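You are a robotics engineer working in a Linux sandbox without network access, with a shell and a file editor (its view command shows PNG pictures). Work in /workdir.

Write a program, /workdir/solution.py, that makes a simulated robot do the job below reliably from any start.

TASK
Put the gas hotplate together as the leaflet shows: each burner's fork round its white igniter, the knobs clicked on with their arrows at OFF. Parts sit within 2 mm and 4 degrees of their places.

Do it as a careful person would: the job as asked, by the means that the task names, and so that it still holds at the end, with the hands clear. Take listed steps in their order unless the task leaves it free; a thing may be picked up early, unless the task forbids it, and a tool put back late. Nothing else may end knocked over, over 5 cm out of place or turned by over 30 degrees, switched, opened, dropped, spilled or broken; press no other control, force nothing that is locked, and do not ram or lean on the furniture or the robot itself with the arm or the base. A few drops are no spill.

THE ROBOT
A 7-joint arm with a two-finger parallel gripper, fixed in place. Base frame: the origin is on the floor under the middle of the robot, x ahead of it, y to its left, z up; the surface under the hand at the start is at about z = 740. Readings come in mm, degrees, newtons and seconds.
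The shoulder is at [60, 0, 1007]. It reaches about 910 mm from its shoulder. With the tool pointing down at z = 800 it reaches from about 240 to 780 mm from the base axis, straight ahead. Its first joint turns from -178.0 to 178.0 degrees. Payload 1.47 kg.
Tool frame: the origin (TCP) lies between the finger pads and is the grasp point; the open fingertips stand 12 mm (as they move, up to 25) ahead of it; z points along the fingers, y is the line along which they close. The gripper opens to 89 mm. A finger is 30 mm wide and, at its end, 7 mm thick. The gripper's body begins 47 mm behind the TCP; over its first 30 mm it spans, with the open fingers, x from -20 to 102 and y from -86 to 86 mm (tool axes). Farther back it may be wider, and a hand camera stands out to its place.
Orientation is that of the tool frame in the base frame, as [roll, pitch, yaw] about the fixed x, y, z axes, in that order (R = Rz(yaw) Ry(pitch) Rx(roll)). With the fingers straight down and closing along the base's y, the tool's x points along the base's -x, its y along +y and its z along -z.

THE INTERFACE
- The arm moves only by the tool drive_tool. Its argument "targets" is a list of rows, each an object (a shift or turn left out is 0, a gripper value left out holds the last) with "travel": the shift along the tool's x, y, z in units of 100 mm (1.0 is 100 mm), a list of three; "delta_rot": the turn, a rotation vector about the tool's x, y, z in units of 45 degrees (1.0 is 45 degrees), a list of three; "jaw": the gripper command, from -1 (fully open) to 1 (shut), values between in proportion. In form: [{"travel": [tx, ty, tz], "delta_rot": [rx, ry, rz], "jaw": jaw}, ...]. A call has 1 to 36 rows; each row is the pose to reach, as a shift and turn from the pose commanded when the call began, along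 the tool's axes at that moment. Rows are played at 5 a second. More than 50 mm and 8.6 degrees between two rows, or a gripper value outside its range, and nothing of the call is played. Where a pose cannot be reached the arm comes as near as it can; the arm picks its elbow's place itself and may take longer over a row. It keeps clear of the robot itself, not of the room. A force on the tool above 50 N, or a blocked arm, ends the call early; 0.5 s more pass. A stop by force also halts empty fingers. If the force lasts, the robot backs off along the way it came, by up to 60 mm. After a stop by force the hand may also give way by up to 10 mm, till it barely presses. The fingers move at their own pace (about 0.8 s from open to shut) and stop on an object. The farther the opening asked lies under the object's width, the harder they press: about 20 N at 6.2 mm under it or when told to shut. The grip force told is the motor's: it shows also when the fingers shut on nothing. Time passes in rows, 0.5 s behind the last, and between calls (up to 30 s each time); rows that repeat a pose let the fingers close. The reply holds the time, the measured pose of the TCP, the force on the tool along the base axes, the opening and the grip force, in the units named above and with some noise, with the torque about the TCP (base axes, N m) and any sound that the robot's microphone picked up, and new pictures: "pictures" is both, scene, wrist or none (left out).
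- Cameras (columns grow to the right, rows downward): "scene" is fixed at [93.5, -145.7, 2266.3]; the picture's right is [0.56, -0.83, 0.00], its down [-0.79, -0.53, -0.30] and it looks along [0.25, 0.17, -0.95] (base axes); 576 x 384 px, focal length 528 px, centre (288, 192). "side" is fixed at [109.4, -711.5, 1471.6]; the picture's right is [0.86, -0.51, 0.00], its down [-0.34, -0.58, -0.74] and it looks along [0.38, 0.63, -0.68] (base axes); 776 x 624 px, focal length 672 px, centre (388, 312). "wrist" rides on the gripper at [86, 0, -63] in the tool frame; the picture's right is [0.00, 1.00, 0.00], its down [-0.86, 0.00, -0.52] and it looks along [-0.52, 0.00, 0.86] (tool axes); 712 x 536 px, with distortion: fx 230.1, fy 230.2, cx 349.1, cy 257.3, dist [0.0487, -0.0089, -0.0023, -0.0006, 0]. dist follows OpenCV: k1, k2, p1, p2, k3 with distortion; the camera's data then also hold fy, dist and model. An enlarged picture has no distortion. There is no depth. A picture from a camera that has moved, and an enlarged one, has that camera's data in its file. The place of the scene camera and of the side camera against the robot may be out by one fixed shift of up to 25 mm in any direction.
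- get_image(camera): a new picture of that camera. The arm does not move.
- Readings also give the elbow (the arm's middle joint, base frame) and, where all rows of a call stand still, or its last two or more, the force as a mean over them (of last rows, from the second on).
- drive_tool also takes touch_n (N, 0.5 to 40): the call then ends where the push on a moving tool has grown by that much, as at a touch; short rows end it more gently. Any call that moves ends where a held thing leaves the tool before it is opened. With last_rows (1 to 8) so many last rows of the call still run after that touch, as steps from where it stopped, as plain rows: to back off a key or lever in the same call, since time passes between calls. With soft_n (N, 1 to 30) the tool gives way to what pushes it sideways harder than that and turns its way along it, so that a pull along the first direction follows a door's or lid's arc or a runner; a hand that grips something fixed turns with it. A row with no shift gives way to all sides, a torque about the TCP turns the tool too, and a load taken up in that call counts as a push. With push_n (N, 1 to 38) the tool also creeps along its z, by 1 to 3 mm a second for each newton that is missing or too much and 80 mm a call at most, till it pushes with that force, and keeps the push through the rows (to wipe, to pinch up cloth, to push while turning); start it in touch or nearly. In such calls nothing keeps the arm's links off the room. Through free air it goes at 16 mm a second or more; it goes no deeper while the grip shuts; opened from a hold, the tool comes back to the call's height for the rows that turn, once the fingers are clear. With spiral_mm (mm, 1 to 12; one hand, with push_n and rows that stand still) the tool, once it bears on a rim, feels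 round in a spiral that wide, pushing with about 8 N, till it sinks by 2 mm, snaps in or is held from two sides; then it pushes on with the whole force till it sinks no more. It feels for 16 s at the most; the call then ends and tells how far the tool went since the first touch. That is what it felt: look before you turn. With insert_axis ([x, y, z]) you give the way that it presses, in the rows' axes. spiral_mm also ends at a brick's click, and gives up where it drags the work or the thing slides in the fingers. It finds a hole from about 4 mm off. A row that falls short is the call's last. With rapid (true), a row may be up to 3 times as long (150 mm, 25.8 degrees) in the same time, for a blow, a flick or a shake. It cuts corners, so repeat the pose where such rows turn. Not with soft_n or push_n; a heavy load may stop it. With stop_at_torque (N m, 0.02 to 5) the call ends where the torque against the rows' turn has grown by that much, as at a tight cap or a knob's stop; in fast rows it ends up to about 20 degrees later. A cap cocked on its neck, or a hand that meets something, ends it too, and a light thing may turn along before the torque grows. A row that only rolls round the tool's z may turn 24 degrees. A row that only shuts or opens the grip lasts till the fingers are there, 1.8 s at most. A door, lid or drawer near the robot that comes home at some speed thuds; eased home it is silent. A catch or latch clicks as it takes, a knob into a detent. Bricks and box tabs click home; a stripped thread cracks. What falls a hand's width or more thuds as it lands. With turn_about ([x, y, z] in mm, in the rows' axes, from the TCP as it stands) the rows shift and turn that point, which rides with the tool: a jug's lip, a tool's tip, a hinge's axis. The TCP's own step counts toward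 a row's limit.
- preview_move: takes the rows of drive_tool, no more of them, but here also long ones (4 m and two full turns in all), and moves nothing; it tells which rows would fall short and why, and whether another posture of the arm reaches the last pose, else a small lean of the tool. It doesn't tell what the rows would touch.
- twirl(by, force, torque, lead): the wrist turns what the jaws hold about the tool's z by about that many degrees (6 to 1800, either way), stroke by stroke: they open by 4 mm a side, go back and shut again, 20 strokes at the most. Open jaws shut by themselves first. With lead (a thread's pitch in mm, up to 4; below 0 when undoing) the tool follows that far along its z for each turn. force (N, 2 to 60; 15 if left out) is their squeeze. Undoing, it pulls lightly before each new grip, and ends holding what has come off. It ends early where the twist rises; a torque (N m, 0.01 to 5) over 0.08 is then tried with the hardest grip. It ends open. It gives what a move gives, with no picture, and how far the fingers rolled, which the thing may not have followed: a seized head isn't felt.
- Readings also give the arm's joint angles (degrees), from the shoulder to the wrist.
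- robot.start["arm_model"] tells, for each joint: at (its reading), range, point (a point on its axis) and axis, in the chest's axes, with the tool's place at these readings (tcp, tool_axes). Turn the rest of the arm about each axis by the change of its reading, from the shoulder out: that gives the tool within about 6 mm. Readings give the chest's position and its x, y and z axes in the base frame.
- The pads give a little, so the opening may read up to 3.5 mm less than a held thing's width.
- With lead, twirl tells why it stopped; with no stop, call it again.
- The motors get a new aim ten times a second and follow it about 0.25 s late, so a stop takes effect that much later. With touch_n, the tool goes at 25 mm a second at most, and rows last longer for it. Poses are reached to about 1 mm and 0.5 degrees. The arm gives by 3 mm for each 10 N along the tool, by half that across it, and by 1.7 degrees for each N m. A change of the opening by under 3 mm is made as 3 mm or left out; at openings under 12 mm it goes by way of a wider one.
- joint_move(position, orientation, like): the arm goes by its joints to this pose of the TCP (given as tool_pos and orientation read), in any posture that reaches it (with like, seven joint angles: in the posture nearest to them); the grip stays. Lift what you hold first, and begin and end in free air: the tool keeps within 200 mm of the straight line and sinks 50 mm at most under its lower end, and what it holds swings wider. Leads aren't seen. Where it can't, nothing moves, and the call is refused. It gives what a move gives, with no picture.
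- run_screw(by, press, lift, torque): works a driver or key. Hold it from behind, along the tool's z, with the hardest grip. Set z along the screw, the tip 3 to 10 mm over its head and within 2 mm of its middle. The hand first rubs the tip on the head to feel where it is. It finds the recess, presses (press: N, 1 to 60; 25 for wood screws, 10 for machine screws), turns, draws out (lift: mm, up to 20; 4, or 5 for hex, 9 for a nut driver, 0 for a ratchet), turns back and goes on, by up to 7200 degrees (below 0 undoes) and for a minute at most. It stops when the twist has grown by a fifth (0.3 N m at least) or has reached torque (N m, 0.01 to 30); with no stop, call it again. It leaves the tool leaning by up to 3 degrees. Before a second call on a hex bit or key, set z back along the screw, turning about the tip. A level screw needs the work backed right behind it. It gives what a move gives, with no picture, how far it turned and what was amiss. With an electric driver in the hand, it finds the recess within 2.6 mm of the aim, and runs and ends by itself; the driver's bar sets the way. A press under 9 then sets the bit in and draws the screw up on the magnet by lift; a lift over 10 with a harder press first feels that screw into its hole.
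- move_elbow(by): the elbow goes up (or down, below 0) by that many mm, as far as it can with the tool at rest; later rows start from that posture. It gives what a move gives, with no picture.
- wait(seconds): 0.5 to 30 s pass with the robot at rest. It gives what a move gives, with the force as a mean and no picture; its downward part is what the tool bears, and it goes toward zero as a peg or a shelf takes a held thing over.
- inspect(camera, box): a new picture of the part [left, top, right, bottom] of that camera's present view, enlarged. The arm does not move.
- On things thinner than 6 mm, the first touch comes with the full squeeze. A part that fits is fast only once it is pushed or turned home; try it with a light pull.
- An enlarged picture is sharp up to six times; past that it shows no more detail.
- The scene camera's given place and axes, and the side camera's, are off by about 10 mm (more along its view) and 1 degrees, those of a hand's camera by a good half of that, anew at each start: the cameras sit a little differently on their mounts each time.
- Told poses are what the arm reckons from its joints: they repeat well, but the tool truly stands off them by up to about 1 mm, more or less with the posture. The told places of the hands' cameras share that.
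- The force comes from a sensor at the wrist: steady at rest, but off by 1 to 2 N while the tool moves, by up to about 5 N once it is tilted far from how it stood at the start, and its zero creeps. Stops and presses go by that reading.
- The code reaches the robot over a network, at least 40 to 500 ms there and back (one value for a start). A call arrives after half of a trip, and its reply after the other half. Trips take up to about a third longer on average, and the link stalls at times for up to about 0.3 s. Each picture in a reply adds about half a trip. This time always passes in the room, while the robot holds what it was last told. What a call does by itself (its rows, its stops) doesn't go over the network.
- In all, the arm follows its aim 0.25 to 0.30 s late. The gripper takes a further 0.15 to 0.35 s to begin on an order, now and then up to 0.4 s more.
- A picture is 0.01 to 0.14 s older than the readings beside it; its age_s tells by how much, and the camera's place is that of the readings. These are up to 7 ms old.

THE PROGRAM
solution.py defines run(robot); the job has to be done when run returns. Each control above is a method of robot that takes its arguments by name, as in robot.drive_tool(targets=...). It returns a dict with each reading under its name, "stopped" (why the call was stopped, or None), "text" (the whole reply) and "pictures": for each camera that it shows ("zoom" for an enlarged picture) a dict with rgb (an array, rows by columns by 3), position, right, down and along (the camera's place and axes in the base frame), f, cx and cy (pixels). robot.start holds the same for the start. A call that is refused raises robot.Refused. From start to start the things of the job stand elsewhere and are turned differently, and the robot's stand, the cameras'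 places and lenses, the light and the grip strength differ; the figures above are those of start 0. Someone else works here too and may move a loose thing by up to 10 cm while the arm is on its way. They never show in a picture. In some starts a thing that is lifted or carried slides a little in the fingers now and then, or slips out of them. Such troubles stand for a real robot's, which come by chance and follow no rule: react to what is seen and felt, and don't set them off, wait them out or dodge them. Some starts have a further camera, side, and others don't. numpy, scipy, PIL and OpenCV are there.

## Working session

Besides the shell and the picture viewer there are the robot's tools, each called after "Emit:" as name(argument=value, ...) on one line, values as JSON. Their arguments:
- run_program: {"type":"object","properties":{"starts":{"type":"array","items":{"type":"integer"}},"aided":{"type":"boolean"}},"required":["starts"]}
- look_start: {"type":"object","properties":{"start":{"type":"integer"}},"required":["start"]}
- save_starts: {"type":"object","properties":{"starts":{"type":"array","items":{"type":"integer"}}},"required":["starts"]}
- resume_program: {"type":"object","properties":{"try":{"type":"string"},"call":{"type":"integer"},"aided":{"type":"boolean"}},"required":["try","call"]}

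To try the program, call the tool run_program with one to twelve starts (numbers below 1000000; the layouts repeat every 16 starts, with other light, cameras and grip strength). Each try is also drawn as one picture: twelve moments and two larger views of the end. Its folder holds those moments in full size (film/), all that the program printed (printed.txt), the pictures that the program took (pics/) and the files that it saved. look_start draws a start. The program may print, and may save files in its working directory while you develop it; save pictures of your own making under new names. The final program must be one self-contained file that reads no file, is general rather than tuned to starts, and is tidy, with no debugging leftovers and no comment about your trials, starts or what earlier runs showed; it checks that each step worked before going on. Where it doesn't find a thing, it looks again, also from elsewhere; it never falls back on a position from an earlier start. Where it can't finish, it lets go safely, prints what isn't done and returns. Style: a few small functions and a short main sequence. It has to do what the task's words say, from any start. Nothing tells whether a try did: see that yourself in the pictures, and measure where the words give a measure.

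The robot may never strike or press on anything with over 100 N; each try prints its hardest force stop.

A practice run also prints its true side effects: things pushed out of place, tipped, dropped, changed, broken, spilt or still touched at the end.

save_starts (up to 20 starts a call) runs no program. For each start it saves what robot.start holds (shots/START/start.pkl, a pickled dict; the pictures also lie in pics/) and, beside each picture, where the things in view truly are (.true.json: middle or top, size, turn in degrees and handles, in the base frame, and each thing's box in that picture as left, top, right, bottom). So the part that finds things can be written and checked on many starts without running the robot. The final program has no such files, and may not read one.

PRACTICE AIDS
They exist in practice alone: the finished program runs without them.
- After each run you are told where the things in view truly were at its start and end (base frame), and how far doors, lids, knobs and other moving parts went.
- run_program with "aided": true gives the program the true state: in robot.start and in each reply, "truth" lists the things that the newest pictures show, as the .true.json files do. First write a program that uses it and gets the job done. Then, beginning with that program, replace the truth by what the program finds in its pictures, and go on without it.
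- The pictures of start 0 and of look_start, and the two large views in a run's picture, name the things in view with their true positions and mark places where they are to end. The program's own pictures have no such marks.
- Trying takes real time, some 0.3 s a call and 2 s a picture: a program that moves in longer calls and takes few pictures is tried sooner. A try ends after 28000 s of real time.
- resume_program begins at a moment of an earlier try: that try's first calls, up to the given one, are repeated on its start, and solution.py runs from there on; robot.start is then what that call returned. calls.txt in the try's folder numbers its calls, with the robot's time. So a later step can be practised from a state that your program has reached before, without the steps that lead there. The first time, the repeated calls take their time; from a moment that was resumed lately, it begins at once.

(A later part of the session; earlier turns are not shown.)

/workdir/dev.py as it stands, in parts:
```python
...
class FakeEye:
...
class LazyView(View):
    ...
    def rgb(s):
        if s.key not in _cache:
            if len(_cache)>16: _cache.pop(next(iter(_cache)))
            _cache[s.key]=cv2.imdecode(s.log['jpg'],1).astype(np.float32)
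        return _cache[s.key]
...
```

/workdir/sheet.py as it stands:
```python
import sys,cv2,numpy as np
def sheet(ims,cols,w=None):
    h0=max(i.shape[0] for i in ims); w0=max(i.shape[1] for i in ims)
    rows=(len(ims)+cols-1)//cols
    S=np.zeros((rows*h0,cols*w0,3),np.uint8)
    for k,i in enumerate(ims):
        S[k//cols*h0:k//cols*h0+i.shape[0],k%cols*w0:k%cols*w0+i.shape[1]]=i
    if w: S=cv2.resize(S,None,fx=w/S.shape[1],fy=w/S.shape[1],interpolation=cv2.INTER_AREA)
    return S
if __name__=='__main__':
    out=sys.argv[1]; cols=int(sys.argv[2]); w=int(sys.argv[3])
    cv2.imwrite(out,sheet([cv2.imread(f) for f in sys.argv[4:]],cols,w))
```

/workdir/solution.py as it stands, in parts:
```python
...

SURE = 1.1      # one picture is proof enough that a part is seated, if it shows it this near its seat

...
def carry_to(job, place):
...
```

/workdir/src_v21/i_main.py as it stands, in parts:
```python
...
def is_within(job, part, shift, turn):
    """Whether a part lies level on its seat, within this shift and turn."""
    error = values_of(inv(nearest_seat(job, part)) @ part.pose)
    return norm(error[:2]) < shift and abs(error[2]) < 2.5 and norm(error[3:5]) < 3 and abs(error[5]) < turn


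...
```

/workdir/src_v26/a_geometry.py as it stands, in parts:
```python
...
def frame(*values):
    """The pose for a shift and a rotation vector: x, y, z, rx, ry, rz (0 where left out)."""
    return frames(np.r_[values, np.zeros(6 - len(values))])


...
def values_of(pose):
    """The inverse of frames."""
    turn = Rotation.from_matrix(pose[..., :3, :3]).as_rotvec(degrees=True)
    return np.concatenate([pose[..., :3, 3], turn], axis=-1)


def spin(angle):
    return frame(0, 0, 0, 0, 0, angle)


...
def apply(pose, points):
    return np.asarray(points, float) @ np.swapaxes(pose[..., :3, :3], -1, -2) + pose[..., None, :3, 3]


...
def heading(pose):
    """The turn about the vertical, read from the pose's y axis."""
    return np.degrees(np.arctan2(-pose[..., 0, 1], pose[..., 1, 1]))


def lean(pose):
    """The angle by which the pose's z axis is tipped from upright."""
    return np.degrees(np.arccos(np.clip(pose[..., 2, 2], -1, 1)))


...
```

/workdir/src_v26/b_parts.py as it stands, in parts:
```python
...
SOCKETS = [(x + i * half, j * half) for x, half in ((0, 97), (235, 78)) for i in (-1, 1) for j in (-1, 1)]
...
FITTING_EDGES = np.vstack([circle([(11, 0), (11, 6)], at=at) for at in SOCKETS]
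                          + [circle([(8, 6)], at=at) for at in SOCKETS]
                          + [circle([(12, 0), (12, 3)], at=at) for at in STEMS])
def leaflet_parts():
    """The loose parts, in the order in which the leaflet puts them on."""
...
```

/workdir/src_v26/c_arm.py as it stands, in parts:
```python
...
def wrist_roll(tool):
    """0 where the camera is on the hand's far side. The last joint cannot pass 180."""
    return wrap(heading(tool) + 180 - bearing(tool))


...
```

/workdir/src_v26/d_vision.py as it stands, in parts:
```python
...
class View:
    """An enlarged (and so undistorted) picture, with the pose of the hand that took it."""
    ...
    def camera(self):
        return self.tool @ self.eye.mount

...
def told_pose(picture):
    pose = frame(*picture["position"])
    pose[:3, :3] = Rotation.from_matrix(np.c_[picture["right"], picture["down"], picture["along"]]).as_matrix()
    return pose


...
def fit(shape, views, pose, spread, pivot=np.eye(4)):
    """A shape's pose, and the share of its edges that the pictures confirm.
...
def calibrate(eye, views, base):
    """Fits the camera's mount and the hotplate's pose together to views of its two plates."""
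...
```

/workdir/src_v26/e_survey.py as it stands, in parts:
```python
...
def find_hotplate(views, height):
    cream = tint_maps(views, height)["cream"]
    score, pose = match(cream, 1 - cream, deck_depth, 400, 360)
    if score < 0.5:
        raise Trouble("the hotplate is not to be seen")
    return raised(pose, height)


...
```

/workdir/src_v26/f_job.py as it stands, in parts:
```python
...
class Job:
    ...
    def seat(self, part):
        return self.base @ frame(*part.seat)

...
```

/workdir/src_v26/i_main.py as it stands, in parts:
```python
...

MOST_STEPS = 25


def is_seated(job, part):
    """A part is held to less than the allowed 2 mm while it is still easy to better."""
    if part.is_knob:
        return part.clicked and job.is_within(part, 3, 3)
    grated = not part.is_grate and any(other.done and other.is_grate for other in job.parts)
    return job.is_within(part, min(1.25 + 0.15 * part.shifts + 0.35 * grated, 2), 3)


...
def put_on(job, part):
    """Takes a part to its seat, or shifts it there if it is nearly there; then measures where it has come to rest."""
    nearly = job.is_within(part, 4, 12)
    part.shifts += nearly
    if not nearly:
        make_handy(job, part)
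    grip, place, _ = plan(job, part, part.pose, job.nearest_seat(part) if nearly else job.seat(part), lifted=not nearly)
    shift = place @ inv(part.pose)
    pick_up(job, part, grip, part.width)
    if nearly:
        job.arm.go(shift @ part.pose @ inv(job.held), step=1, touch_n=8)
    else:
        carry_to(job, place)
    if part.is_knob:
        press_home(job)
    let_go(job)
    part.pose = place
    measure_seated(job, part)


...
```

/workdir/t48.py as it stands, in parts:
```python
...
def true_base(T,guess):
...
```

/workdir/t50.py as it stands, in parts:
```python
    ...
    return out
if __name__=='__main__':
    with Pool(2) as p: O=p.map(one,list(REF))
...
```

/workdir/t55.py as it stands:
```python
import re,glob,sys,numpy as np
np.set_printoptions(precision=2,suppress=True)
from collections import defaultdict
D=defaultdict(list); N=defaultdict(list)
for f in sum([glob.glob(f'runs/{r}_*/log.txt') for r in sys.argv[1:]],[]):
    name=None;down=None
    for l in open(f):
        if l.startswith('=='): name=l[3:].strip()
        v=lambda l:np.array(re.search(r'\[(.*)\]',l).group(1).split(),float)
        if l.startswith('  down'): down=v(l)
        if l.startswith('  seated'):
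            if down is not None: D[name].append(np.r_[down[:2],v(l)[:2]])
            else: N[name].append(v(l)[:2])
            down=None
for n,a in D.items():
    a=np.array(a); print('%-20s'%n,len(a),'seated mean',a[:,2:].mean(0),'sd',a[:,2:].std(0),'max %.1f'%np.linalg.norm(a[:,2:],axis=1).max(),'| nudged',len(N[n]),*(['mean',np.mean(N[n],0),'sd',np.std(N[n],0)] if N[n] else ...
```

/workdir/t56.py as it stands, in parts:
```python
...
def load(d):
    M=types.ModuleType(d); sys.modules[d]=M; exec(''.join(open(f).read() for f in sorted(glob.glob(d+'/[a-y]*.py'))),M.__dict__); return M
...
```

```bash
cd /workdir; export OMP_NUM_THREADS=1 OPENBLAS_NUM_THREADS=1; python3 t49.py 033 034 035 2>&1 | cut -c1-200; python3 t55.py 033 034 035; python3 - <<'E'
import pickle,glob
L=pickle.load(open(glob.glob('runs/035_start261/log.pkl')[0],'rb'))
for t in L[-1]['truth']: print(t)
E
```

```text
large drip ring      meas-true mean [-0.25 -0.09] sd [0.29 0.37]  belief mean [-0.25 -0.01] rms 0.81 true rms 0.88
small drip ring      meas-true mean [0.12 0.17] sd [0.37 0.4 ]  belief mean [-0.26  0.41] rms 0.71 true rms 0.89
large burner body    meas-true mean [ 0.08 -0.24] sd [0.46 0.59]  belief mean [-0.11  0.08] rms 0.48 true rms 0.78
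small burner body    meas-true mean [-0.01 -0.68] sd [0.5  0.64]  belief mean [-0.04 -0.14] rms 0.51 true rms 0.88
inner flame crown    meas-true mean [-0.07 -0.02] sd [0.64 0.73]  belief mean [-0.25  0.35] rms 0.84 true rms 0.95
large flame ring     meas-true mean [0.03 0.11] sd [0.55 0.34]  belief mean [-0.37  0.54] rms 0.88 true rms 0.96
small flame ring     meas-true mean [ 0.01 -0.11] sd [0.52 0.47]  belief mean [-0.04  0.47] rms 0.79 true rms 0.96
inner burner disc    meas-true mean [ 0.23 -0.25] sd [0.37 0.39]  belief mean [0.02 0.11] rms 0.78 true rms 1.03
black ring cap       meas-true mean [0.03 0.02] sd [0.35 0.31]  belief mean [-0.28  0.45] rms 0.84 true rms 1.01
small burner disc    meas-true mean [-0.01 -0.14] sd [0.37 0.39]  belief mean [0.12 0.26] rms 0.71 true rms 1.04
large grate          meas-true mean [-0.04  0.02] sd [0.3  0.28]  belief mean [-0.25  0.51] rms 0.86 true rms 0.87
small grate          meas-true mean [ 0.01 -0.02] sd [0.34 0.38]  belief mean [0.02 0.75] rms 0.95 true rms 1.10
large systematic sd [0.2 0.2] scatter [0.36 0.34] largest [0.36 0.38 0.42 0.46 0.47 0.49 0.5  0.54]
small systematic sd [0.26 0.29] scatter [0.32 0.35] largest [0.56 0.57 0.62 0.64 0.65 0.65 0.66 0.69]
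large drip ring      32 seated mean [-0.08  0.42] sd [0.42 0.54] max 1.7 | nudged 2 mean [-0.4 -0.1] sd [0.7 0.1]
small drip ring      32 seated mean [0.34 0.07] sd [0.34 0.39] max 1.3 | nudged 0
large burner body    32 seated mean [-0.12  0.08] sd [0.35 0.3 ] max 0.9 | nudged 0
small burner body    32 seated mean [-0.04 -0.14] sd [0.35 0.36] max 0.9 | nudged 0
inner flame crown    32 seated mean [0.21 0.64] sd [0.56 0.5 ] max 1.4 | nudged 6 mean [0.13 0.13] sd [0.14 0.21]
large flame ring     32 seated mean [0.63 0.1 ] sd [0.38 0.47] max 1.3 | nudged 1 mean [1.1 0.7] sd [0. 0.]
small flame ring     32 seated mean [ 0.57 -0.03] sd [0.4  0.41] max 1.3 | nudged 1 mean [0.2 0.1] sd [0. 0.]
inner burner disc    32 seated mean [0.32 0.78] sd [0.43 0.59] max 1.9 | nudged 33 mean [ 0.14 -0.09] sd [0.45 0.34]
black ring cap       32 seated mean [0.56 0.2 ] sd [0.51 0.41] max 1.5 | nudged 3 mean [ 0.53 -0.07] sd [1.03 0.09]
small burner disc    32 seated mean [ 0.55 -0.17] sd [0.56 0.54] max 1.6 | nudged 18 mean [-0.03 -0.03] sd [0.34 0.43]
large grate          40 seated mean [0.36 0.21] sd [0.63 0.44] max 1.3 | nudged 2 mean [0.5 0.7] sd [0.4 0.4]
small grate          41 seated mean [ 0.28 -0.35] sd [0.51 0.61] max 1.2 | nudged 0
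red gas knob         96 seated mean [0.02 0.09] sd [0.08 0.07] max 0.4 | nudged 0
{'name': 'hotplate base', 'centre': [418.0, 79.0, 789.0], 'size': [460.0, 331.0, 97.0], 'yaw': -92.0, 'tilt': 0, 'foot_top_z': [740.0, 837.0]}
{'name': 'large drip ring', 'centre': [448.0, 188.0, 807.0], 'size': [178.0, 178.0, 14.0], 'yaw': 147.0, 'tilt': 0, 'foot_top_z': [800.0, 814.0]}
{'name': 'large burner body', 'centre': [443.0, 189.0, 822.0], 'size': [100.0, 112.0, 32.0], 'yaw': -92.0, 'tilt': 0, 'foot_top_z': [806.0, 838.0]}
{'name': 'large flame ring', 'centre': [449.0, 189.0, 834.0], 'size': [96.0, 96.0, 17.0], 'yaw': -82.0, 'tilt': 0, 'foot_top_z': [825.0, 842.0]}
{'name': 'black ring cap', 'centre': [449.0, 188.0, 843.0], 'size': [100.0, 100.0, 14.0], 'yaw': -150.0, 'tilt': 0, 'foot_top_z': [836.0, 850.0]}
{'name': 'inner flame crown', 'centre': [449.0, 189.0, 836.0], 'size': [30.0, 32.0, 21.0], 'yaw': 94.0, 'tilt': 0, 'foot_top_z': [825.0, 846.0]}
{'name': 'inner burner disc', 'centre': [449.0, 189.0, 847.0], 'size': [36.0, 36.0, 14.0], 'yaw': -64.0, 'tilt': 0, 'foot_top_z': [840.0, 854.0]}
{'name': 'large grate', 'centre': [449.0, 189.0, 834.0], 'size': [204.0, 204.0, 68.0], 'yaw': 89.0, 'tilt': 0, 'foot_top_z': [800.0, 868.0]}
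{'name': 'small drip ring', 'centre': [443.0, -46.0, 807.0], 'size': [134.0, 134.0, 14.0], 'yaw': 6.0, 'tilt': 0, 'foot_top_z': [800.0, 814.0]}
{'name': 'small burner body', 'centre': [437.0, -47.0, 821.0], 'size': [56.0, 68.0, 30.0], 'yaw': -93.0, 'tilt': 0, 'foot_top_z': [806.0, 836.0]}
{'name': 'small flame ring', 'centre': [442.0, -47.0, 834.0], 'size': [53.0, 53.0, 17.0], 'yaw': 129.0, 'tilt': 0, 'foot_top_z': [825.0, 842.0]}
{'name': 'small burner disc', 'centre': [443.0, -47.0, 843.0], 'size': [58.0, 58.0, 14.0], 'yaw': 107.0, 'tilt': 0, 'foot_top_z': [836.0, 850.0]}
{'name': 'small grate', 'centre': [444.0, -47.0, 834.0], 'size': [166.0, 166.0, 68.0], 'yaw': 88.0, 'tilt': 0, 'foot_top_z': [800.0, 868.0]}
{'name': 'red gas knob', 'centre': [291.0, -42.0, 817.0], 'size': [33.0, 34.0, 27.0], 'yaw': -92.0, 'tilt': 0, 'foot_top_z': [803.0, 830.0]}
{'name': 'red gas knob', 'centre': [296.0, 142.0, 817.0], 'size': [33.0, 34.0, 27.0], 'yaw': -92.0, 'tilt': 0, 'foot_top_z': [803.0, 830.0]}
{'name': 'red gas knob', 'centre': [299.0, 242.0, 817.0], 'size': [33.0, 34.0, 27.0], 'yaw': -91.0, 'tilt': 0, 'foot_top_z': [803.0, 830.0]}
```

```bash
cd /workdir; export OMP_NUM_THREADS=1 OPENBLAS_NUM_THREADS=1; cat > t57.py <<'E'
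# history of belief (hotplate frame) per part
from t48 import *
idx=int(sys.argv[1])
for d in sorted(sum([glob.glob(f'runs/{r}_*') for r in sys.argv[2:]],[])):
    L=pickle.load(open(d+'/log.pkl','rb')); T=max((l['truth'] for l in L[-10:][::-1] if l['truth']),key=len)
    tb=true_base(T,L[-1]['base']); p=leaflet_parts()[idx]; out=[]; last=None; lt=None
    for l in L:
        if not l['parts'] or l['base'] is None: continue
        pose=l['parts'][idx][0]
        if pose is None: continue
        m=(inv(l['base'])@pose)[:3,3]-p.seat
        if norm(m)>8 or norm(m)<1e-6: continue
        if last is None or norm(m-last)>1e-6:
            out.append('%d:(%.1f %.1f)'%(l['index'],*m[:2])); last=m
    t=[t for t in T if t['name']==p.name]
    print(d[9:],' '.join(out),'T',(apply(inv(tb),[t[0]['centre']])[0,:2]-p.seat[:2]).round(1) if t else '')
E
python3 t57.py 7 034 035 | cut -c1-220; echo; python3 t57.py 9 034 035 | cut -c1-220
```

```text
start249 8:(-0.6 -0.1) 9:(1.2 1.2) 9:(1.2 1.5) 7:(1.0 0.0) 7:(1.0 -0.0) 14:(1.1 0.1) 14:(1.0 0.3) T [1.  0.1]
start250 8:(-0.1 0.2) 9:(1.4 0.9) 9:(1.5 1.1) 7:(0.5 0.0) 7:(0.5 0.1) 14:(0.6 0.2) T [-0.   0.1]
start251 8:(-0.1 1.1) 9:(1.1 0.9) 9:(1.1 1.1) 7:(-0.0 0.3) 7:(-0.1 0.3) 12:(-0.2 0.2) 14:(-0.1 0.4) T [0.  0.9]
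start252 8:(-0.2 0.3) 9:(0.5 0.8) 14:(0.6 0.9) T [0.5 0.2]
start253 7:(-0.5 1.0) 8:(-0.5 1.1) 9:(-0.5 0.3) 14:(-0.5 0.3) 14:(-0.5 0.3) T [-0.3  0.4]
start254 8:(0.0 0.3) 9:(-1.2 -0.1) 9:(-1.2 0.1) 14:(-1.2 0.1) 14:(-1.2 0.0) T [-1.4  0.5]
start255 7:(-0.8 1.5) 7:(-0.8 1.7) 8:(0.4 0.1) 8:(-0.5 -0.6) 9:(-0.5 -0.6) 10:(-0.4 -0.7) 14:(-0.5 -0.6) T [-1.3 -0.6]
start256 8:(-0.9 -0.4) 9:(-1.6 -0.7) 9:(-1.5 -1.0) 7:(0.3 0.1) 7:(0.4 0.2) 14:(0.4 0.1) T [1.1 0.7]
start257 8:(0.0 0.3) 9:(-0.7 0.1) 14:(-0.8 0.1) T [-1.1  0.7]
start258 7:(-0.3 1.1) 7:(-0.4 1.3) 8:(-0.3 -0.1) 9:(1.1 0.9) 9:(1.1 1.2) 7:(0.9 0.4) 7:(0.9 0.3) 14:(1.0 0.2) T [0.4 0.1]
start259 8:(-0.5 0.2) 9:(-0.1 0.5) 14:(-0.1 0.6) T [-0.6  0.9]
start260 7:(-0.7 1.0) 7:(-0.6 1.1) 8:(0.3 0.2) 9:(-1.3 -0.2) 9:(-1.2 -0.1) 14:(-1.3 -0.2) 14:(-1.4 -0.1) T [-1.5 -0.5]
start261 8:(-0.4 0.7) 9:(-1.5 0.2) 9:(-1.6 0.5) 7:(-0.3 -0.4) 7:(-0.3 -0.4) 14:(-0.3 -0.4) T [-0.9  0.5]
start262 8:(-0.7 0.7) 9:(-1.5 0.5) 9:(-1.4 0.7) 7:(-0.0 -0.6) 7:(-0.0 -0.7) 14:(-0.1 -0.6) 11:(-0.0 -0.6) 11:(-0.0 -0.6) T [-0.  -0.5]
start263 8:(-0.4 -0.4) 9:(0.9 0.3) 12:(1.0 0.3) 13:(1.0 0.3) 14:(1.0 0.3) 14:(1.0 0.3) 14:(1.0 0.3) T [1.  0.9]
start264 7:(-0.8 1.3) 7:(-0.8 1.4) 8:(0.2 -0.5) 9:(1.5 0.5) 9:(1.5 0.7) 7:(0.6 -0.0) 7:(0.7 0.1) 14:(0.6 -0.0) T [0.5 0.8]
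start265 7:(0.1 1.3) 7:(0.1 1.4) 8:(0.8 0.5) 9:(0.9 0.6) 9:(0.8 0.7) 14:(0.9 0.6) T [1.  0.9]
start266 7:(-0.2 1.4) 7:(-0.3 1.6) 8:(0.1 0.4) 9:(1.3 0.8) 9:(1.3 1.0) 7:(0.2 0.2) 7:(0.3 0.3) 14:(0.3 0.5) T [0.  0.9]
start267 8:(0.4 0.6) 9:(1.3 0.7) 9:(1.3 0.8) 7:(0.0 0.8) 7:(0.0 0.8) 14:(0.0 0.9) T [0.  0.9]
start268 8:(0.0 0.9) 9:(1.6 1.3) 9:(1.5 1.5) 7:(0.0 -0.8) 7:(0.0 -0.7) 12:(-0.0 -0.8) 14:(-0.0 -0.8) T [-0.5 -0.7]
start269 8:(0.2 -0.2) 9:(-1.3 -0.3) 9:(-1.4 -0.1) 7:(0.4 -0.6) 7:(0.5 -0.6) 14:(0.5 -0.7) T [ 0.7 -0.6]
start270 8:(-0.6 0.5) 9:(-0.5 0.6) 14:(-0.5 0.7) T [-0.5  0.1]
start271 8:(-0.8 0.3) 9:(-1.0 0.1) 14:(-0.8 0.2) T [-1.   0.9]
start272 8:(0.6 -0.9) 9:(-1.4 -0.8) 9:(-1.5 -0.9) 7:(-0.3 -0.1) 7:(-0.2 -0.1) 14:(-0.2 -0.1) T [ 0.1 -0.3]

start249 9:(-0.4 1.4) 9:(-0.4 1.6) 9:(0.4 -0.1) 7:(0.4 -0.1) 10:(0.4 -0.0) 14:(0.4 0.0) T [-0.   0.2]
start250 9:(-0.7 0.6) 7:(-0.7 0.6) 10:(-0.7 0.6) 14:(-0.7 0.7) T [-1.   1.2]
start251 9:(-0.2 1.1) 9:(-0.2 1.3) 9:(-0.0 -0.4) 7:(0.0 -0.4) 10:(-0.0 -0.4) 12:(-0.0 -0.3) 14:(-0.0 -0.3) T [ 0.  -0.1]
start252 9:(1.2 -0.3) 9:(1.2 -0.2) 9:(0.6 -0.0) 10:(0.6 -0.0) 14:(0.6 0.0) T [0.9 0.2]
start253 9:(0.6 0.3) 10:(0.6 0.4) 14:(0.6 0.3) 14:(0.7 0.3) T [0.7 0. ]
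start254 9:(-0.1 0.7) 10:(-0.2 0.7) 14:(-0.1 0.8) T [-0.3  1.3]
start255 9:(-0.3 1.2) 9:(-0.2 1.3) 9:(-0.0 -0.4) 10:(0.0 -0.4) 10:(0.0 -0.4) 14:(-0.0 -0.3) T [-0.3 -0. ]
start256 9:(0.7 -0.3) 7:(0.7 -0.4) 10:(0.8 -0.3) 14:(0.8 -0.3) T [ 1.2 -0.7]
start257 9:(0.6 0.2) 10:(0.6 0.3) 14:(0.6 0.4) T [0.9 0.9]
start258 9:(-0.1 0.2) 7:(-0.1 0.2) 10:(-0.0 0.2) 14:(-0.1 0.3) T [-0.6  0.9]
start259 9:(0.1 1.2) 9:(0.1 1.4) 9:(0.0 -0.1) 10:(0.0 -0.0) 14:(0.1 0.0) T [ 0.5 -0. ]
start260 9:(0.4 0.3) 10:(0.3 0.3) 14:(0.2 0.4) T [ 0.6 -0.1]
start261 9:(0.2 0.4) 7:(0.2 0.4) 10:(0.2 0.4) 14:(0.3 0.5) T [0.2 1.1]
start262 9:(-0.1 0.5) 7:(-0.1 0.5) 10:(-0.1 0.5) 14:(0.7 1.7) 14:(0.9 1.9) 11:(-0.4 -0.4) 11:(-0.5 -0.4) 11:(-0.5 -0.3) T [-0.9  0.2]
start263 9:(-0.3 1.1) 9:(-0.3 1.4) 9:(-0.1 0.2) 10:(-0.1 0.3) 12:(-0.1 0.3) 13:(-0.1 0.3) 14:(-0.1 0.3) 14:(-0.1 0.3) 14:(0.0 0.3) T [ 0.  -0.1]
start264 9:(0.4 0.4) 7:(0.4 0.5) 10:(0.4 0.5) 14:(0.3 0.5) T [0.6 1. ]
start265 9:(0.3 1.1) 9:(0.3 1.2) 9:(0.3 1.1) 10:(0.3 1.2) 14:(0.3 1.2) 14:(0.3 1.2) T [0.  0.9]
start266 9:(0.4 0.8) 7:(0.5 0.8) 10:(0.4 0.8) 14:(0.5 0.9) T [1.  0.9]
start267 9:(-0.0 0.6) 7:(-0.1 0.6) 10:(-0.1 0.7) 14:(-0.1 0.7) T [0.  0.9]
start268 9:(0.3 0.2) 7:(0.3 0.2) 10:(0.3 0.2) 12:(0.3 0.3) 14:(0.2 0.3) T [-0.1  0.3]
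start269 9:(0.1 -0.1) 7:(0.1 -0.1) 10:(0.1 -0.1) 14:(0.0 -0.1) T [0.7 0. ]
start270 9:(0.3 0.9) 10:(0.3 0.9) 14:(0.3 1.1) 14:(0.4 1.2) T [0.6 1.1]
start271 9:(-0.2 0.9) 10:(-0.2 0.9) 14:(-0.2 1.1) 14:(-0.2 1.3) T [0.  1.9]
start272 9:(0.5 -0.7) 7:(0.6 -0.8) 10:(0.6 -0.8) 14:(0.6 -0.8) T [ 1.2 -0.7]
```

```bash
cd /workdir; export OMP_NUM_THREADS=1 OPENBLAS_NUM_THREADS=1; cat > t58.py <<'E'
# first placement errors in hotplate frame and tool frame
from t48 import *
R=[]
for d in sorted(sum([glob.glob(f'runs/{r}_*') for r in sys.argv[1:]],[])):
    L=pickle.load(open(d+'/log.pkl','rb')); P=leaflet_parts()
    for idx,p in enumerate(P):
        tool=None
        for k,l in enumerate(L):
            if not l['parts'] or l['base'] is None: continue
            if l['tag']=='measure_load' and l['index']==idx: tool=l['tool']; lk=l; held=None
            pose=l['parts'][idx][0]
            if pose is None or tool is None: continue
            m=(inv(l['base'])@pose)[:3,3]-p.seat
            if norm(m)>4 or norm(m)<1e-6 or l['tag']=='measure_load': continue
            e=l['base'][:3,:3]@m; h=heading(tool)
            c=lk.get('chosen'); dd=values_of(inv(tool)@c['pose'])[:3]-values_of(inv(tool)@c['prior'])[:3] if c else np.zeros(3)
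            R.append(dict(d=d[5:],idx=idx,m=m,t=(spin(-h)[:3,:3]@e)*(-1,1,1),roll=wrist_roll(tool),tilt=180-lean(tool),dd=dd,lean=lean(c['pose']) if c else 0)); break
pickle.dump(R,open('t58.pkl','wb'))
for idx,p in enumerate(leaflet_parts()):
    r=[x for x in R if x['idx']==idx]; m=np.array([x['m'][:2] for x in r]); t=np.array([x['t'][:2] for x in r]); dd=np.array([x['dd'] for x in r])
    print('%-18s'%p.name,len(r),'plate',m.mean(0),m.std(0),'tool',t.mean(0),t.std(0),'roll %.0f+-%.0f tilt %.0f+-%.0f'%(np.mean([x['roll'] for x in r]),np.std([x['roll'] for x in r]),np.mean([x['tilt'] for x in r]),np.std([x['tilt'] for x in r])),'inhand',dd.mean(0),dd.std(0))
E
python3 t58.py 033 034 035 | cut -c1-220
```

```text
large drip ring    32 plate [-0.35  0.16] [0.56 0.45] tool [ 0.32 -0.33] [0.5  0.46] roll -1+-2 tilt 3+-1 inhand [-0.1  -0.28  1.62] [0.33 1.43 4.83]
small drip ring    32 plate [-0.17  0.34] [0.31 0.45] tool [ 0.2  -0.29] [0.5  0.26] roll -1+-3 tilt 1+-0 inhand [0.03 0.24 0.3 ] [0.3  0.2  0.58]
large burner body  32 plate [-0.1   0.08] [0.35 0.29] tool [ 0.22 -0.12] [0.26 0.31] roll 6+-52 tilt 12+-5 inhand [-0.25  0.   -0.07] [0.62 0.13 0.73]
small burner body  32 plate [-0.05 -0.16] [0.34 0.36] tool [-0.01  0.03] [0.41 0.32] roll 1+-66 tilt 7+-9 inhand [ 0.49  0.06 -0.49] [0.72 0.24 0.53]
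inner flame crown  32 plate [-0.31  0.52] [0.47 0.75] tool [ 0.73 -0.11] [0.64 0.43] roll -3+-11 tilt 9+-9 inhand [-0.29  0.06  0.2 ] [0.34 0.13 0.31]
large flame ring   32 plate [-0.29  0.68] [0.51 0.56] tool [0.8  0.09] [0.32 0.6 ] roll 0+-3 tilt 0+-0 inhand [-0.1   0.2   0.98] [0.27 0.62 1.75]
small flame ring   32 plate [-0.09  0.52] [0.42 0.52] tool [ 0.58 -0.21] [0.43 0.4 ] roll 5+-26 tilt 21+-14 inhand [0.02 0.   0.04] [0.33 0.14 0.26]
inner burner disc  32 plate [-0.35  0.62] [0.39 0.57] tool [ 0.79 -0.04] [0.48 0.36] roll -0+-3 tilt 5+-6 inhand [-0.58  0.06  0.27] [0.23 0.13 0.28]
black ring cap     32 plate [-0.41  0.44] [0.47 0.55] tool [ 0.67 -0.21] [0.48 0.41] roll 0+-3 tilt 0+-0 inhand [-0.27 -0.04  0.37] [0.57 0.38 1.17]
small burner disc  32 plate [0.01 0.56] [0.5 0.5] tool [ 0.6  -0.15] [0.43 0.49] roll -6+-23 tilt 19+-13 inhand [-0.51  0.03  0.28] [0.64 0.15 0.71]
large grate        32 plate [-0.3   0.55] [0.31 0.58] tool [ 0.66 -0.3 ] [0.44 0.3 ] roll -20+-6 tilt 12+-3 inhand [-9.93  0.03 -6.98] [11.71  0.19  7.13]
small grate        32 plate [-0.05  0.81] [0.27 0.51] tool [ 0.89 -0.1 ] [0.35 0.26] roll 7+-12 tilt 0+-0 inhand [-6.94 -0.02 -0.67] [10.93  0.1   5.71]
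red gas knob       32 plate [-0.01  0.05] [0.06 0.07] tool [ 0.02 -0.01] [0.08 0.06] roll 18+-81 tilt 0+-0 inhand [-0.07  0.05  0.02] [0.25 0.16 0.82]
red gas knob       32 plate [0.02 0.12] [0.1  0.06] tool [0.12 0.02] [0.06 0.1 ] roll -24+-8 tilt 0+-0 inhand [ 0.04  0.03 -0.13] [0.24 0.13 0.66]
red gas knob       32 plate [0.03 0.1 ] [0.08 0.05] tool [0.11 0.03] [0.04 0.08] roll 12+-12 tilt 0+-0 inhand [-0.03  0.03  0.09] [0.3  0.13 0.77]
```

```bash
cd /workdir; export OMP_NUM_THREADS=1 OPENBLAS_NUM_THREADS=1; sed -e "s/'seated mean',a\[:,2:\].mean(0)/'down',a[:,:2].mean(0),a[:,:2].std(0),'seated mean',a[:,2:].mean(0)/" t55.py > t59.py; python3 t59.py 033 034 035 | cut -c1-130; awk '/== large flame ring/,/== small flame/' runs/035_start267/log.txt | cut -c1-200 | head -40
```

```text
large drip ring      32 down [0.19 0.41] [0.42 0.46] seated mean [-0.08  0.42] sd [0.42 0.54] max 1.7 | nudged 2 mean [-0.4 -0.1] 
small drip ring      32 down [ 0.08 -0.42] [0.32 0.29] seated mean [0.34 0.07] sd [0.34 0.39] max 1.3 | nudged 0
large burner body    32 down [0.01 0.04] [0.42 0.5 ] seated mean [-0.12  0.08] sd [0.35 0.3 ] max 0.9 | nudged 0
small burner body    32 down [0.09 0.07] [0.34 0.35] seated mean [-0.04 -0.14] sd [0.35 0.36] max 0.9 | nudged 0
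inner flame crown    32 down [0.14 0.28] [0.54 0.45] seated mean [0.21 0.64] sd [0.56 0.5 ] max 1.4 | nudged 6 mean [0.13 0.13] sd
large flame ring     32 down [0.28 0.22] [0.39 0.49] seated mean [0.63 0.1 ] sd [0.38 0.47] max 1.3 | nudged 1 mean [1.1 0.7] sd [
small flame ring     32 down [ 0.34 -0.1 ] [0.42 0.4 ] seated mean [ 0.57 -0.03] sd [0.4  0.41] max 1.3 | nudged 1 mean [0.2 0.1] 
inner burner disc    32 down [0.13 0.15] [0.38 0.43] seated mean [0.32 0.78] sd [0.43 0.59] max 1.9 | nudged 33 mean [ 0.14 -0.09]
black ring cap       32 down [0.01 0.08] [0.33 0.35] seated mean [0.56 0.2 ] sd [0.51 0.41] max 1.5 | nudged 3 mean [ 0.53 -0.07] 
small burner disc    32 down [ 0.3  -0.12] [0.41 0.49] seated mean [ 0.55 -0.17] sd [0.56 0.54] max 1.6 | nudged 18 mean [-0.03 -0
large grate          40 down [0.33 0.1 ] [0.71 0.42] seated mean [0.36 0.21] sd [0.63 0.44] max 1.3 | nudged 2 mean [0.5 0.7] sd [
small grate          41 down [ 0.02 -0.1 ] [0.37 0.56] seated mean [ 0.28 -0.35] sd [0.51 0.61] max 1.2 | nudged 0
red gas knob         96 down [0.13 0.01] [0.35 0.36] seated mean [0.02 0.09] sd [0.08 0.07] max 0.4 | nudged 0
== large flame ring
  plan tilt 0 roll 1 -> 5 cost 0 {'lifted': True}
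   . travel 16  24 ok [699.7, -6.9, 828.0] e [-0.3  0.4 -0.4] F [0.2, 0.0, 0.0] w 23.6 G 0.1 J [ 4 42 -6 81  5 58 -3]   t 267.8
  fit measure  #70 q0.64 s3 d[-0.4 -0.6  0.1  0.   0.   0. ] ERR [0.6 0.4 0.5] tilt 0/0 [699.6  33.4 740. ]
   . pick_up 2  None ok [699.5, -7.4, 792.3] e [-0.1  0.5 -0.2] F [0.5, -0.1, 0.3] w 23.6 G 0.1 J [ 3 44 -5 82  5 54 -4]   t 269.3
   . pick_up 8 {'touch_n': 5} None ok [699.2, -7.8, 768.4] e [-0.4  0.1 -0.1] F [0.0, 0.1, 0.2] w 23.6 G 0.0 J [ 3 47 -5 82  5 51 -4]   t 271.5
   . pick_up 3  0 ok [699.1, -8.0, 768.6] e [-0.4 -0.1  0.2] F [-0.7, -1.0, 0.3] w 12.8 G 27.9 J [ 3 46 -5 83  5 51 -4]   t 273.4
   . travel 16  None ok [479.9, 40.3, 891.9] e [-0.4  0.7 -0.1] F [0.1, 0.1, -4.1] w 12.8 G 27.6 J [  9  -4  -3 134  -1  49  -4]   t 277.2
  fit measure_load  #71 q0.66 s4 d[-0.3 -0.7  0.1 -0.7 -0.1 -0. ] ERR [0.9 0.6 0.1] tilt 1/1 [473.   81.5 862.6]
   . carry_to 3 {'touch_n': 8} None ok [480.9, 38.8, 877.5] e [ 0.2  0.  -0.6] F [-0.2, 0.0, -4.2] w 12.8 G 27.6 J [  8  -2  -3 135   0  46  -5]   t 279.0
   . carry_to 14 {'touch_n': 4} None NO [481.5, 38.8, 855.6] e [0.8 0.  5.5] F [0.0, 0.2, -2.8] w 12.8 G 27.9 J [  8   1  -3 136   1  43  -6] @ 14 TOUCH  t 282.4
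  down [ 0.8 -0.1  1.6  0.  -0.  -0.1]
   . let_go 3  19.8 ok [480.6, 39.6, 855.7] e [-0.9  0.8  0.1] F [-0.2, -0.2, -0.1] w 19.6 G 0.0 J [  8   0  -3 136   1  43  -6]   t 284.0
   . let_go 7  None ok [480.9, 38.3, 915.6] e [-0.7  0.   0. ] F [0.3, 0.1, 0.0] w 19.6 G 0.0 J [  8  -6  -3 132   0  53  -5]   t 286.0
   . travel 8  89 ok [448.8, 76.0, 963.7] e [-0.3  0.4 -0.2] F [-0.1, -0.2, -0.3] w 88.4 G 0.0 J [ 11 -14   0 132   0  62   0]   t 289.3
  anchor q0.83 [-0.1  0.2 -0.3  0. ]
  fit put_on  #72 q0.59 s2 d[ 1.9 -0.2 -1.9 -0.5  1.9 -0. ] ERR [ 1.8 -0.3 -2.1] tilt 2/0 [475.5  80.5 823.5]
   . travel 14  89 ok [467.8, 56.4, 963.5] e [ 0.2  0.3 -0.4] F [0.1, -0.2, -0.3] w 88.4 G 0.0 J [ 15 -11  -7 129  -2  62 -67]   t 293.9
  anchor q0.80 [-0.1  0.2 -0.4 -0. ]
   . travel 23  89 ok [459.0, 100.7, 963.4] e [ 0.1  0.1 -0.5] F [0.1, -0.2, 0.0] w 88.4 G 0.0 J [  6 -11   7 129   2  62  67]   t 300.1
  anchor q0.81 [-0.2 -0.2 -0.5  0.1]
  fit put_on  #82 q0.64 s2 d[ 1.1  0.5  0.6 -1.1 -1.  -0. ] ERR [0.4 0.2 0.4] tilt 1/0 [474.6  81.  825.9]
  seated True [ 1.1  0.5  0.6 -1.1 -1.   0. ]
== small flame ring
```

```bash
cd /workdir; export OMP_NUM_THREADS=1 OPENBLAS_NUM_THREADS=1; cat > t60.py <<'E'
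# offline: measure the visible parts of a try without logs, from its stored pictures
from dev import *
L0=pickle.load(open('runs/035_start267/log.pkl','rb'))[0]
def views_of(d):
    eye=FakeEye(L0['told']); eye.table_colour=np.array([90.,115,150]); out=[]
    for f in sorted(glob.glob(d+'/pics/*_zoom.json'),key=lambda f:int(f.split('/')[-1].split('_')[0])):
        p=json.load(open(f)); p['file']=f[:-5]+'.png'; out.append(p)
    return eye,out
def mk(eye,p):
    p=dict(p,rgb=cv2.imread(p['file'])[...,::-1]); eye.arm.pose=told_pose(p)@inv(eye.told_mount); return View(p,eye)
def aim(p,base,z):
    im=cv2.imread(p['file']); c=told_pose(p); r=c[:3,:3]@[(im.shape[1]/2-p['cx'])/p['f'],(im.shape[0]/2-p['cy'])/p['f'],1]
    return apply(inv(base),[c[:3,3]+r*(base[2,3]+z-c[2,3])/r[2]])[0,:2]
if __name__=='__main__':
  for d in sys.argv[1:]:
    d=glob.glob('runs/'+d)[0]; eye,P=views_of(d)
    base=find_hotplate([mk(eye,p) for p in P[:5]],800); base,q=calibrate(eye,[mk(eye,p) for p in P[5:11]],base)
    job=types.SimpleNamespace(base=base); parts=leaflet_parts(); print(d,len(P),'q %.2f'%q)
    sock=[min(norm(aim(p,base,0)-s) for s in SOCKETS)<14 and p['f']>500 for p in P]
    for k in range(11,len(P)-4):
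        if sock[k] or not all(sock[k+1:k+5]): continue
        for idx in (7,8,9):
            part=parts[idx]; a=aim(P[k],base,part.seat[2]+7); v=None
            if norm(a-part.seat[:2])>16: continue
            v=mk(eye,P[k]); size=v.rgb.shape[0]/v.focal*norm(v.camera[:3,3]-(base@frame(*part.seat))[:3,3])/2
            if abs(size-(part.radii[1]+16)*1.1)>11: continue
            sockets=sorted(SOCKETS,key=lambda at:norm(np.subtract(at,part.seat[:2])))[:4]
            b,q=fit(FITTING_EDGES,[mk(eye,p) for p in P[k+1:k+5]],base,(2,2,1,0,0,0.5),frame(*np.mean(sockets,axis=0)))
            pose,q2=fit(part.shape,[v],b@frame(*part.seat),(1.5,1.5,1.5,2,2,0))
            if q2>0.4: print('  ',P[k]['file'][-12:-9],part.name,'q %.2f %.2f'%(q,q2),(inv(b)@pose)[:3,3]-part.seat)
E
python3 t60.py 036_start1009 036_start1007
```

```text
runs/036_start1009 231 q 0.98
   203 inner burner disc q 0.82 0.96 [-0.37  1.46 -0.49]
   262 small burner disc q 0.82 0.88 [ 0.31  0.52 -0.57]
   293 small burner disc q 0.80 0.85 [ 0.35  0.59 -0.42]
   462 inner burner disc q 0.68 0.94 [-1.   -0.13 -0.73]
   493 small burner disc q 0.71 0.87 [ 0.26  0.58 -0.68]
runs/036_start1007 237 q 0.97
   245 small burner disc q 0.84 0.87 [-0.66 -0.47 -0.19]
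   264 inner burner disc q 0.80 0.94 [ 1.06  0.87 -0.51]
   288 small burner disc q 0.84 0.89 [-0.67 -0.41 -0.25]
   465 inner burner disc q 0.63 0.94 [ 0.89  1.1  -0.71]
   496 small burner disc q 0.68 0.90 [-0.59 -0.19 -0.73]
```

```bash
cd /workdir; export OMP_NUM_THREADS=1 OPENBLAS_NUM_THREADS=1; ls shots | tr '\n' ' '; ls shots/1 shots/1/pics; python3 - <<'E'
import glob,json,numpy as np
for s in range(16):
    T={}
    for f in glob.glob(f'shots/{s}/pics/*.true.json'):
        d=json.load(open(f)); d=d if isinstance(d,list) else d.get('things',d)
        for t in d:
            c=t.get('centre') or t.get('middle')
            if c: T[(t['name'],round(c[0]),round(c[1]))]=np.hypot(c[0]-60,c[1])
    print(s,len(T),', '.join('%s %.0f'%(k[0],v) for k,v in sorted(T.items(),key=lambda kv:-kv[1])[:5]))
E
grep -h -B3 -A12 "did not close" runs/03[345]*/log.txt | grep -E "REFOUND|fit measure " | cut -c1-170 | head -30
```

```text
0 1 10 11 12 13 14 15 2 3 4 5 6 7 8 9 shots/1:
pics
start.pkl

shots/1/pics:
000_scene.json
000_scene.png
000_scene.true.json
000_side.json
000_side.png
000_side.true.json
000_wrist.json
000_wrist.png
000_wrist.true.json
0 16 large grate 823, small burner body 780, large burner body 753, inner burner disc 722, inner flame crown 714
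1 16 large grate 846, small burner disc 828, small flame ring 718, large burner body 687, red gas knob 676
2 16 large grate 862, inner flame crown 756, small flame ring 746, large burner body 721, small burner body 683
3 16 large grate 794, small flame ring 792, small burner disc 756, inner flame crown 729, large burner body 706
4 16 large grate 781, small burner disc 769, small flame ring 767, inner flame crown 755, small burner body 719
5 16 small burner body 823, small flame ring 802, large grate 750, inner flame crown 711, inner burner disc 677
6 16 small burner disc 831, inner flame crown 734, small grate 726, large grate 703, large burner body 696
7 16 small flame ring 829, large grate 822, small burner disc 730, large burner body 693, inner burner disc 690
8 16 small flame ring 799, small burner disc 735, large grate 718, small grate 711, large burner body 708
9 16 small flame ring 825, large grate 825, small burner disc 756, small burner body 722, inner burner disc 717
10 16 small burner disc 844, large grate 804, small flame ring 745, inner flame crown 744, large burner body 712
11 16 small flame ring 852, small burner disc 761, small burner body 687, large burner body 683, red gas knob 681
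12 16 small burner disc 813, large grate 783, small flame ring 736, inner flame crown 683, large burner body 681
13 16 small burner disc 849, large grate 820, small flame ring 755, black ring cap 727, large burner body 712
14 16 large grate 802, inner flame crown 758, small burner disc 744, large burner body 724, small burner body 690
15 16 small burner disc 798, small flame ring 793, inner burner disc 721, large grate 705, large burner body 704
  REFOUND #190 [460.9 191.5 836.9] ERR [-0.1 -0.5  0.9] tilt 0/0
  REFOUND #44 [654.7 219.7 740.6] ERR [0.  0.5 0.2] tilt 0/0 yaw 0.1
```

```bash
cd /workdir; export OMP_NUM_THREADS=1 OPENBLAS_NUM_THREADS=1; grep -c "did not close" runs/03[345]*/log.txt | grep -v ":0"; grep -c "not where" runs/03[345]*/log.txt | grep -v ":0"; head -30 runs/036_start1001/calls.txt; grep -n joint_move runs/036_start10{01,04,05,06,08,10}/calls.txt; ls runs/036_start1001/pics | head -12
```

```text
runs/033_start226/log.txt:1
runs/034_start253/log.txt:1
runs/034_start255/log.txt:1
runs/035_start261/log.txt:1
runs/035_start262/log.txt:1
runs/034_start256/log.txt:1
runs/035_start263/log.txt:1
runs/035_start268/log.txt:1
1 6.4 s drive_tool
2 6.8 s inspect
3 10.3 s drive_tool
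4 10.6 s inspect
5 14.1 s drive_tool
6 14.5 s inspect
7 17.9 s drive_tool
8 18.3 s inspect
9 21.7 s drive_tool
10 22.1 s inspect
11 34.3 s drive_tool
12 34.6 s inspect
13 40.5 s drive_tool
14 40.8 s inspect
15 45.8 s drive_tool
16 46.1 s inspect
17 50.0 s drive_tool
18 50.3 s inspect
19 56.0 s drive_tool
20 56.3 s inspect
21 60.3 s drive_tool
22 60.7 s inspect
23 73.6 s drive_tool
24 74.0 s inspect
25 75.9 s drive_tool
26 78.5 s drive_tool
27 80.7 s drive_tool
28 82.5 s drive_tool
29 82.8 s inspect
30 88.1 s drive_tool
runs/036_start1001/calls.txt:128:128 272.1 s joint_move
runs/036_start1001/calls.txt:215:215 449.3 s joint_move
runs/036_start1001/calls.txt:251:251 526.6 s joint_move
runs/036_start1004/calls.txt:31:31 80.9 s joint_move
runs/036_start1004/calls.txt:108:108 300.3 s joint_move
runs/036_start1004/calls.txt:170:170 402.2 s joint_move
runs/036_start1004/calls.txt:448:448 796.1 s joint_move
runs/036_start1005/calls.txt:100:100 202.2 s joint_move
runs/036_start1005/calls.txt:126:126 249.6 s joint_move
runs/036_start1005/calls.txt:374:374 585.9 s joint_move
runs/036_start1005/calls.txt:631:631 933.2 s joint_move
runs/036_start1005/calls.txt:660:660 989.1 s joint_move
runs/036_start1006/calls.txt:51:51 137.9 s joint_move
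runs/036_start1006/calls.txt:92:92 242.9 s joint_move
runs/036_start1006/calls.txt:160:160 423.1 s joint_move
runs/036_start1006/calls.txt:226:226 533.4 s joint_move
runs/036_start1008/calls.txt:170:170 318.3 s joint_move
runs/036_start1008/calls.txt:366:366 576.8 s joint_move
runs/036_start1008/calls.txt:486:486 746.2 s joint_move
runs/036_start1010/calls.txt:31:31 89.8 s joint_move
runs/036_start1010/calls.txt:133:133 318.7 s joint_move
runs/036_start1010/calls.txt:234:234 535.2 s joint_move
runs/036_start1010/calls.txt:321:321 676.0 s joint_move
000_scene.json
000_scene.png
000_side.json
000_side.png
000_wrist.json
000_wrist.png
003_zoom.json
003_zoom.png
005_zoom.json
005_zoom.png
008_zoom.json
008_zoom.png
```

```bash
cd /workdir; export OMP_NUM_THREADS=1 OPENBLAS_NUM_THREADS=1; cat > t61.py <<'E'
from t60 import *
import re
ims=[]
for s,call in [(1001,128),(1004,31),(1005,126),(1006,160),(1008,170),(1010,31)]:
    d=f'runs/036_start{s}'; eye,P=views_of(d); C=[l.split() for l in open(d+'/calls.txt')]
    n=sum(1 for c in C if c[-1]=='inspect' and int(c[0])<call)
    # after the hotplate check: skip the socket pictures
    k=n
    ins=[int(c[0]) for c in C if c[-1]=='inspect']
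    seen=0
    while seen<2:
        k+=1
        if ins[k]!=ins[k-1]+1: seen+=1
    for j in (n-1,k+1): ims.append(txt(cv2.imread(P[j]['file']),'%d call %d'%(s,ins[j])))
cv2.imwrite('v/a.png',sheet(ims,4,1600))
E
python3 t61.py
```

```text
(no output)
```

View /workdir/v/a.png

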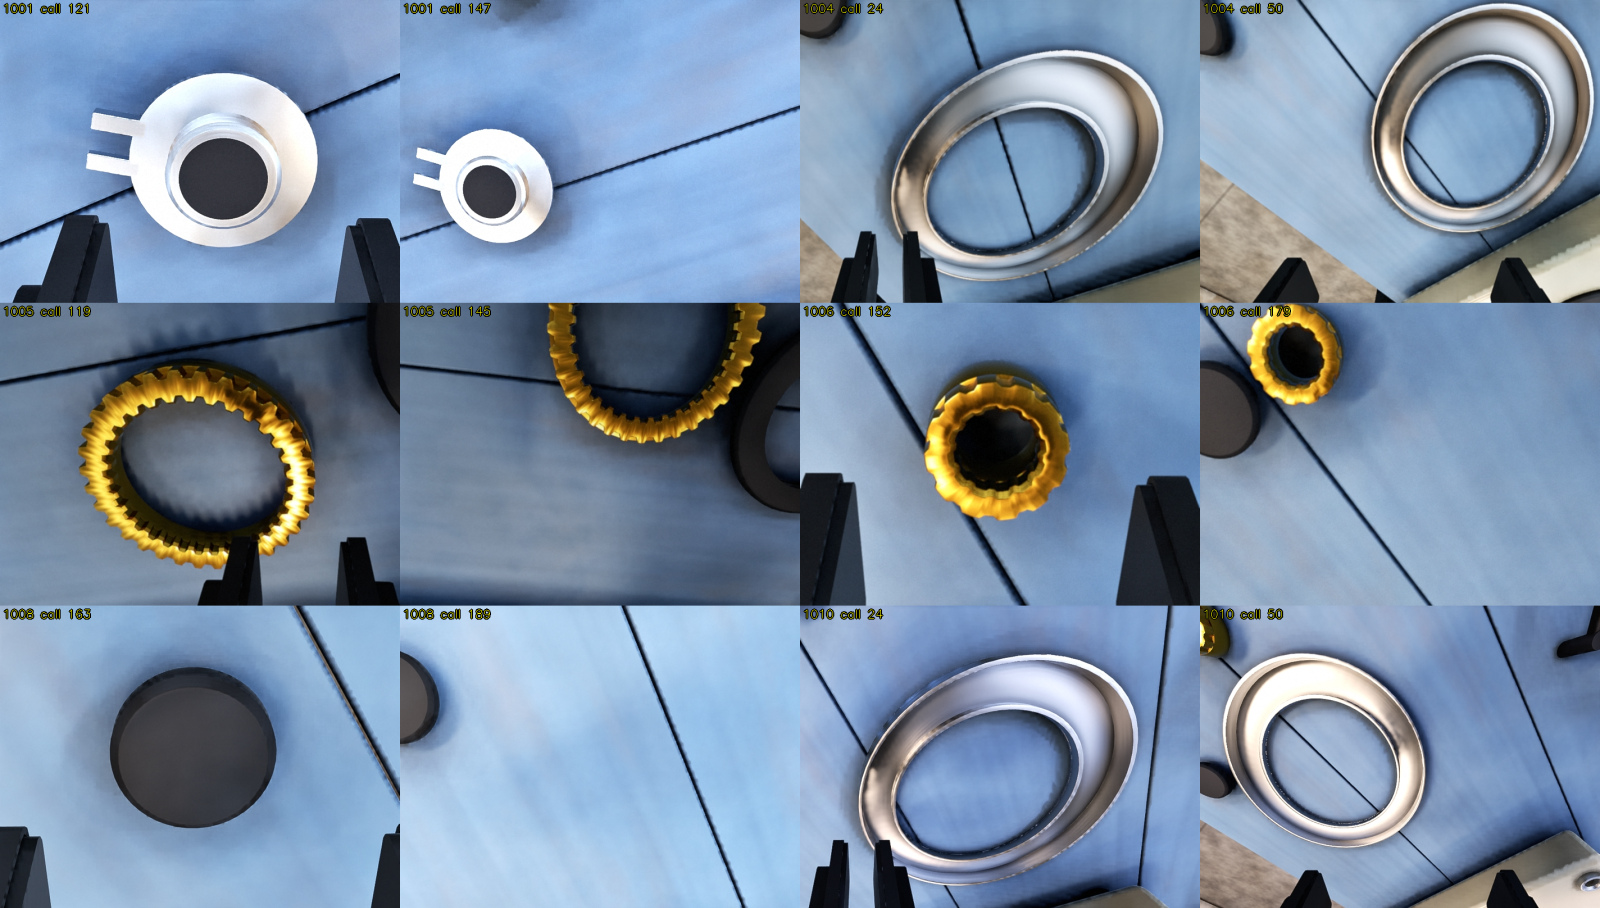

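```bash
cd /workdir; python3 - <<'E'
import re
p='src/i_main.py'; s=open(p).read()
s=s.replace('''MOST_STEPS = 25
''','''MOST_STEPS = 25
CREEP = 0.65    # a part with play on its seat comes to rest this far along the tool's x from where it is aimed
''')
s=s.replace('''    return job.is_within(part, min(1.25 + 0.15 * part.shifts + 0.35 * grated, 2), 3)''',
'''    return job.is_within(part, np.clip(1 + 0.15 * (part.shifts + part.done), 1.45 * grated, 2), 3)''')
s=s.replace('''        carry_to(job, place)
''','''        carry_to(job, place if part.has_front else place @ grip @ frame(-CREEP) @ inv(grip))
''')
open(p,'w').write(s)
import glob
for p in glob.glob('src/*.py'):
    s=open(p).read()
    if 'SURE = 1.1 ' in s: open(p,'w').write(s.replace('SURE = 1.1 ','SURE = 0.9 ')); print(p)
E
diff -r src src_v26; ./build.sh dbg/log.py; python3 -c "import solution"; tail -3 solution.py
```

```text
src/g_find.py
diff -r src/g_find.py src_v26/g_find.py
3c3
< SURE = 0.9      # one picture is proof enough that a part is seated, if it shows it this near its seat
---
> SURE = 1.1      # one picture is proof enough that a part is seated, if it shows it this near its seat
diff -r src/i_main.py src_v26/i_main.py
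4d3
< CREEP = 0.65    # a part with play on its seat comes to rest this far along the tool's x from where it is aimed
12c11
<     return job.is_within(part, np.clip(1 + 0.15 * (part.shifts + part.done), 1.45 * grated, 2), 3)
---
>     return job.is_within(part, min(1.25 + 0.15 * part.shifts + 0.35 * grated, 2), 3)
53c52
<         carry_to(job, place if part.has_front else place @ grip @ frame(-CREEP) @ inv(grip))
---
>         carry_to(job, place)
1677 solution.py
    try: _run(_Spy(robot))
    except Exception: print(traceback.format_exc()); _say(traceback.format_exc())
    pickle.dump(_L,open('log.pkl','wb')); open('log.txt','w').write('\n'.join(_T)+'\n')
```

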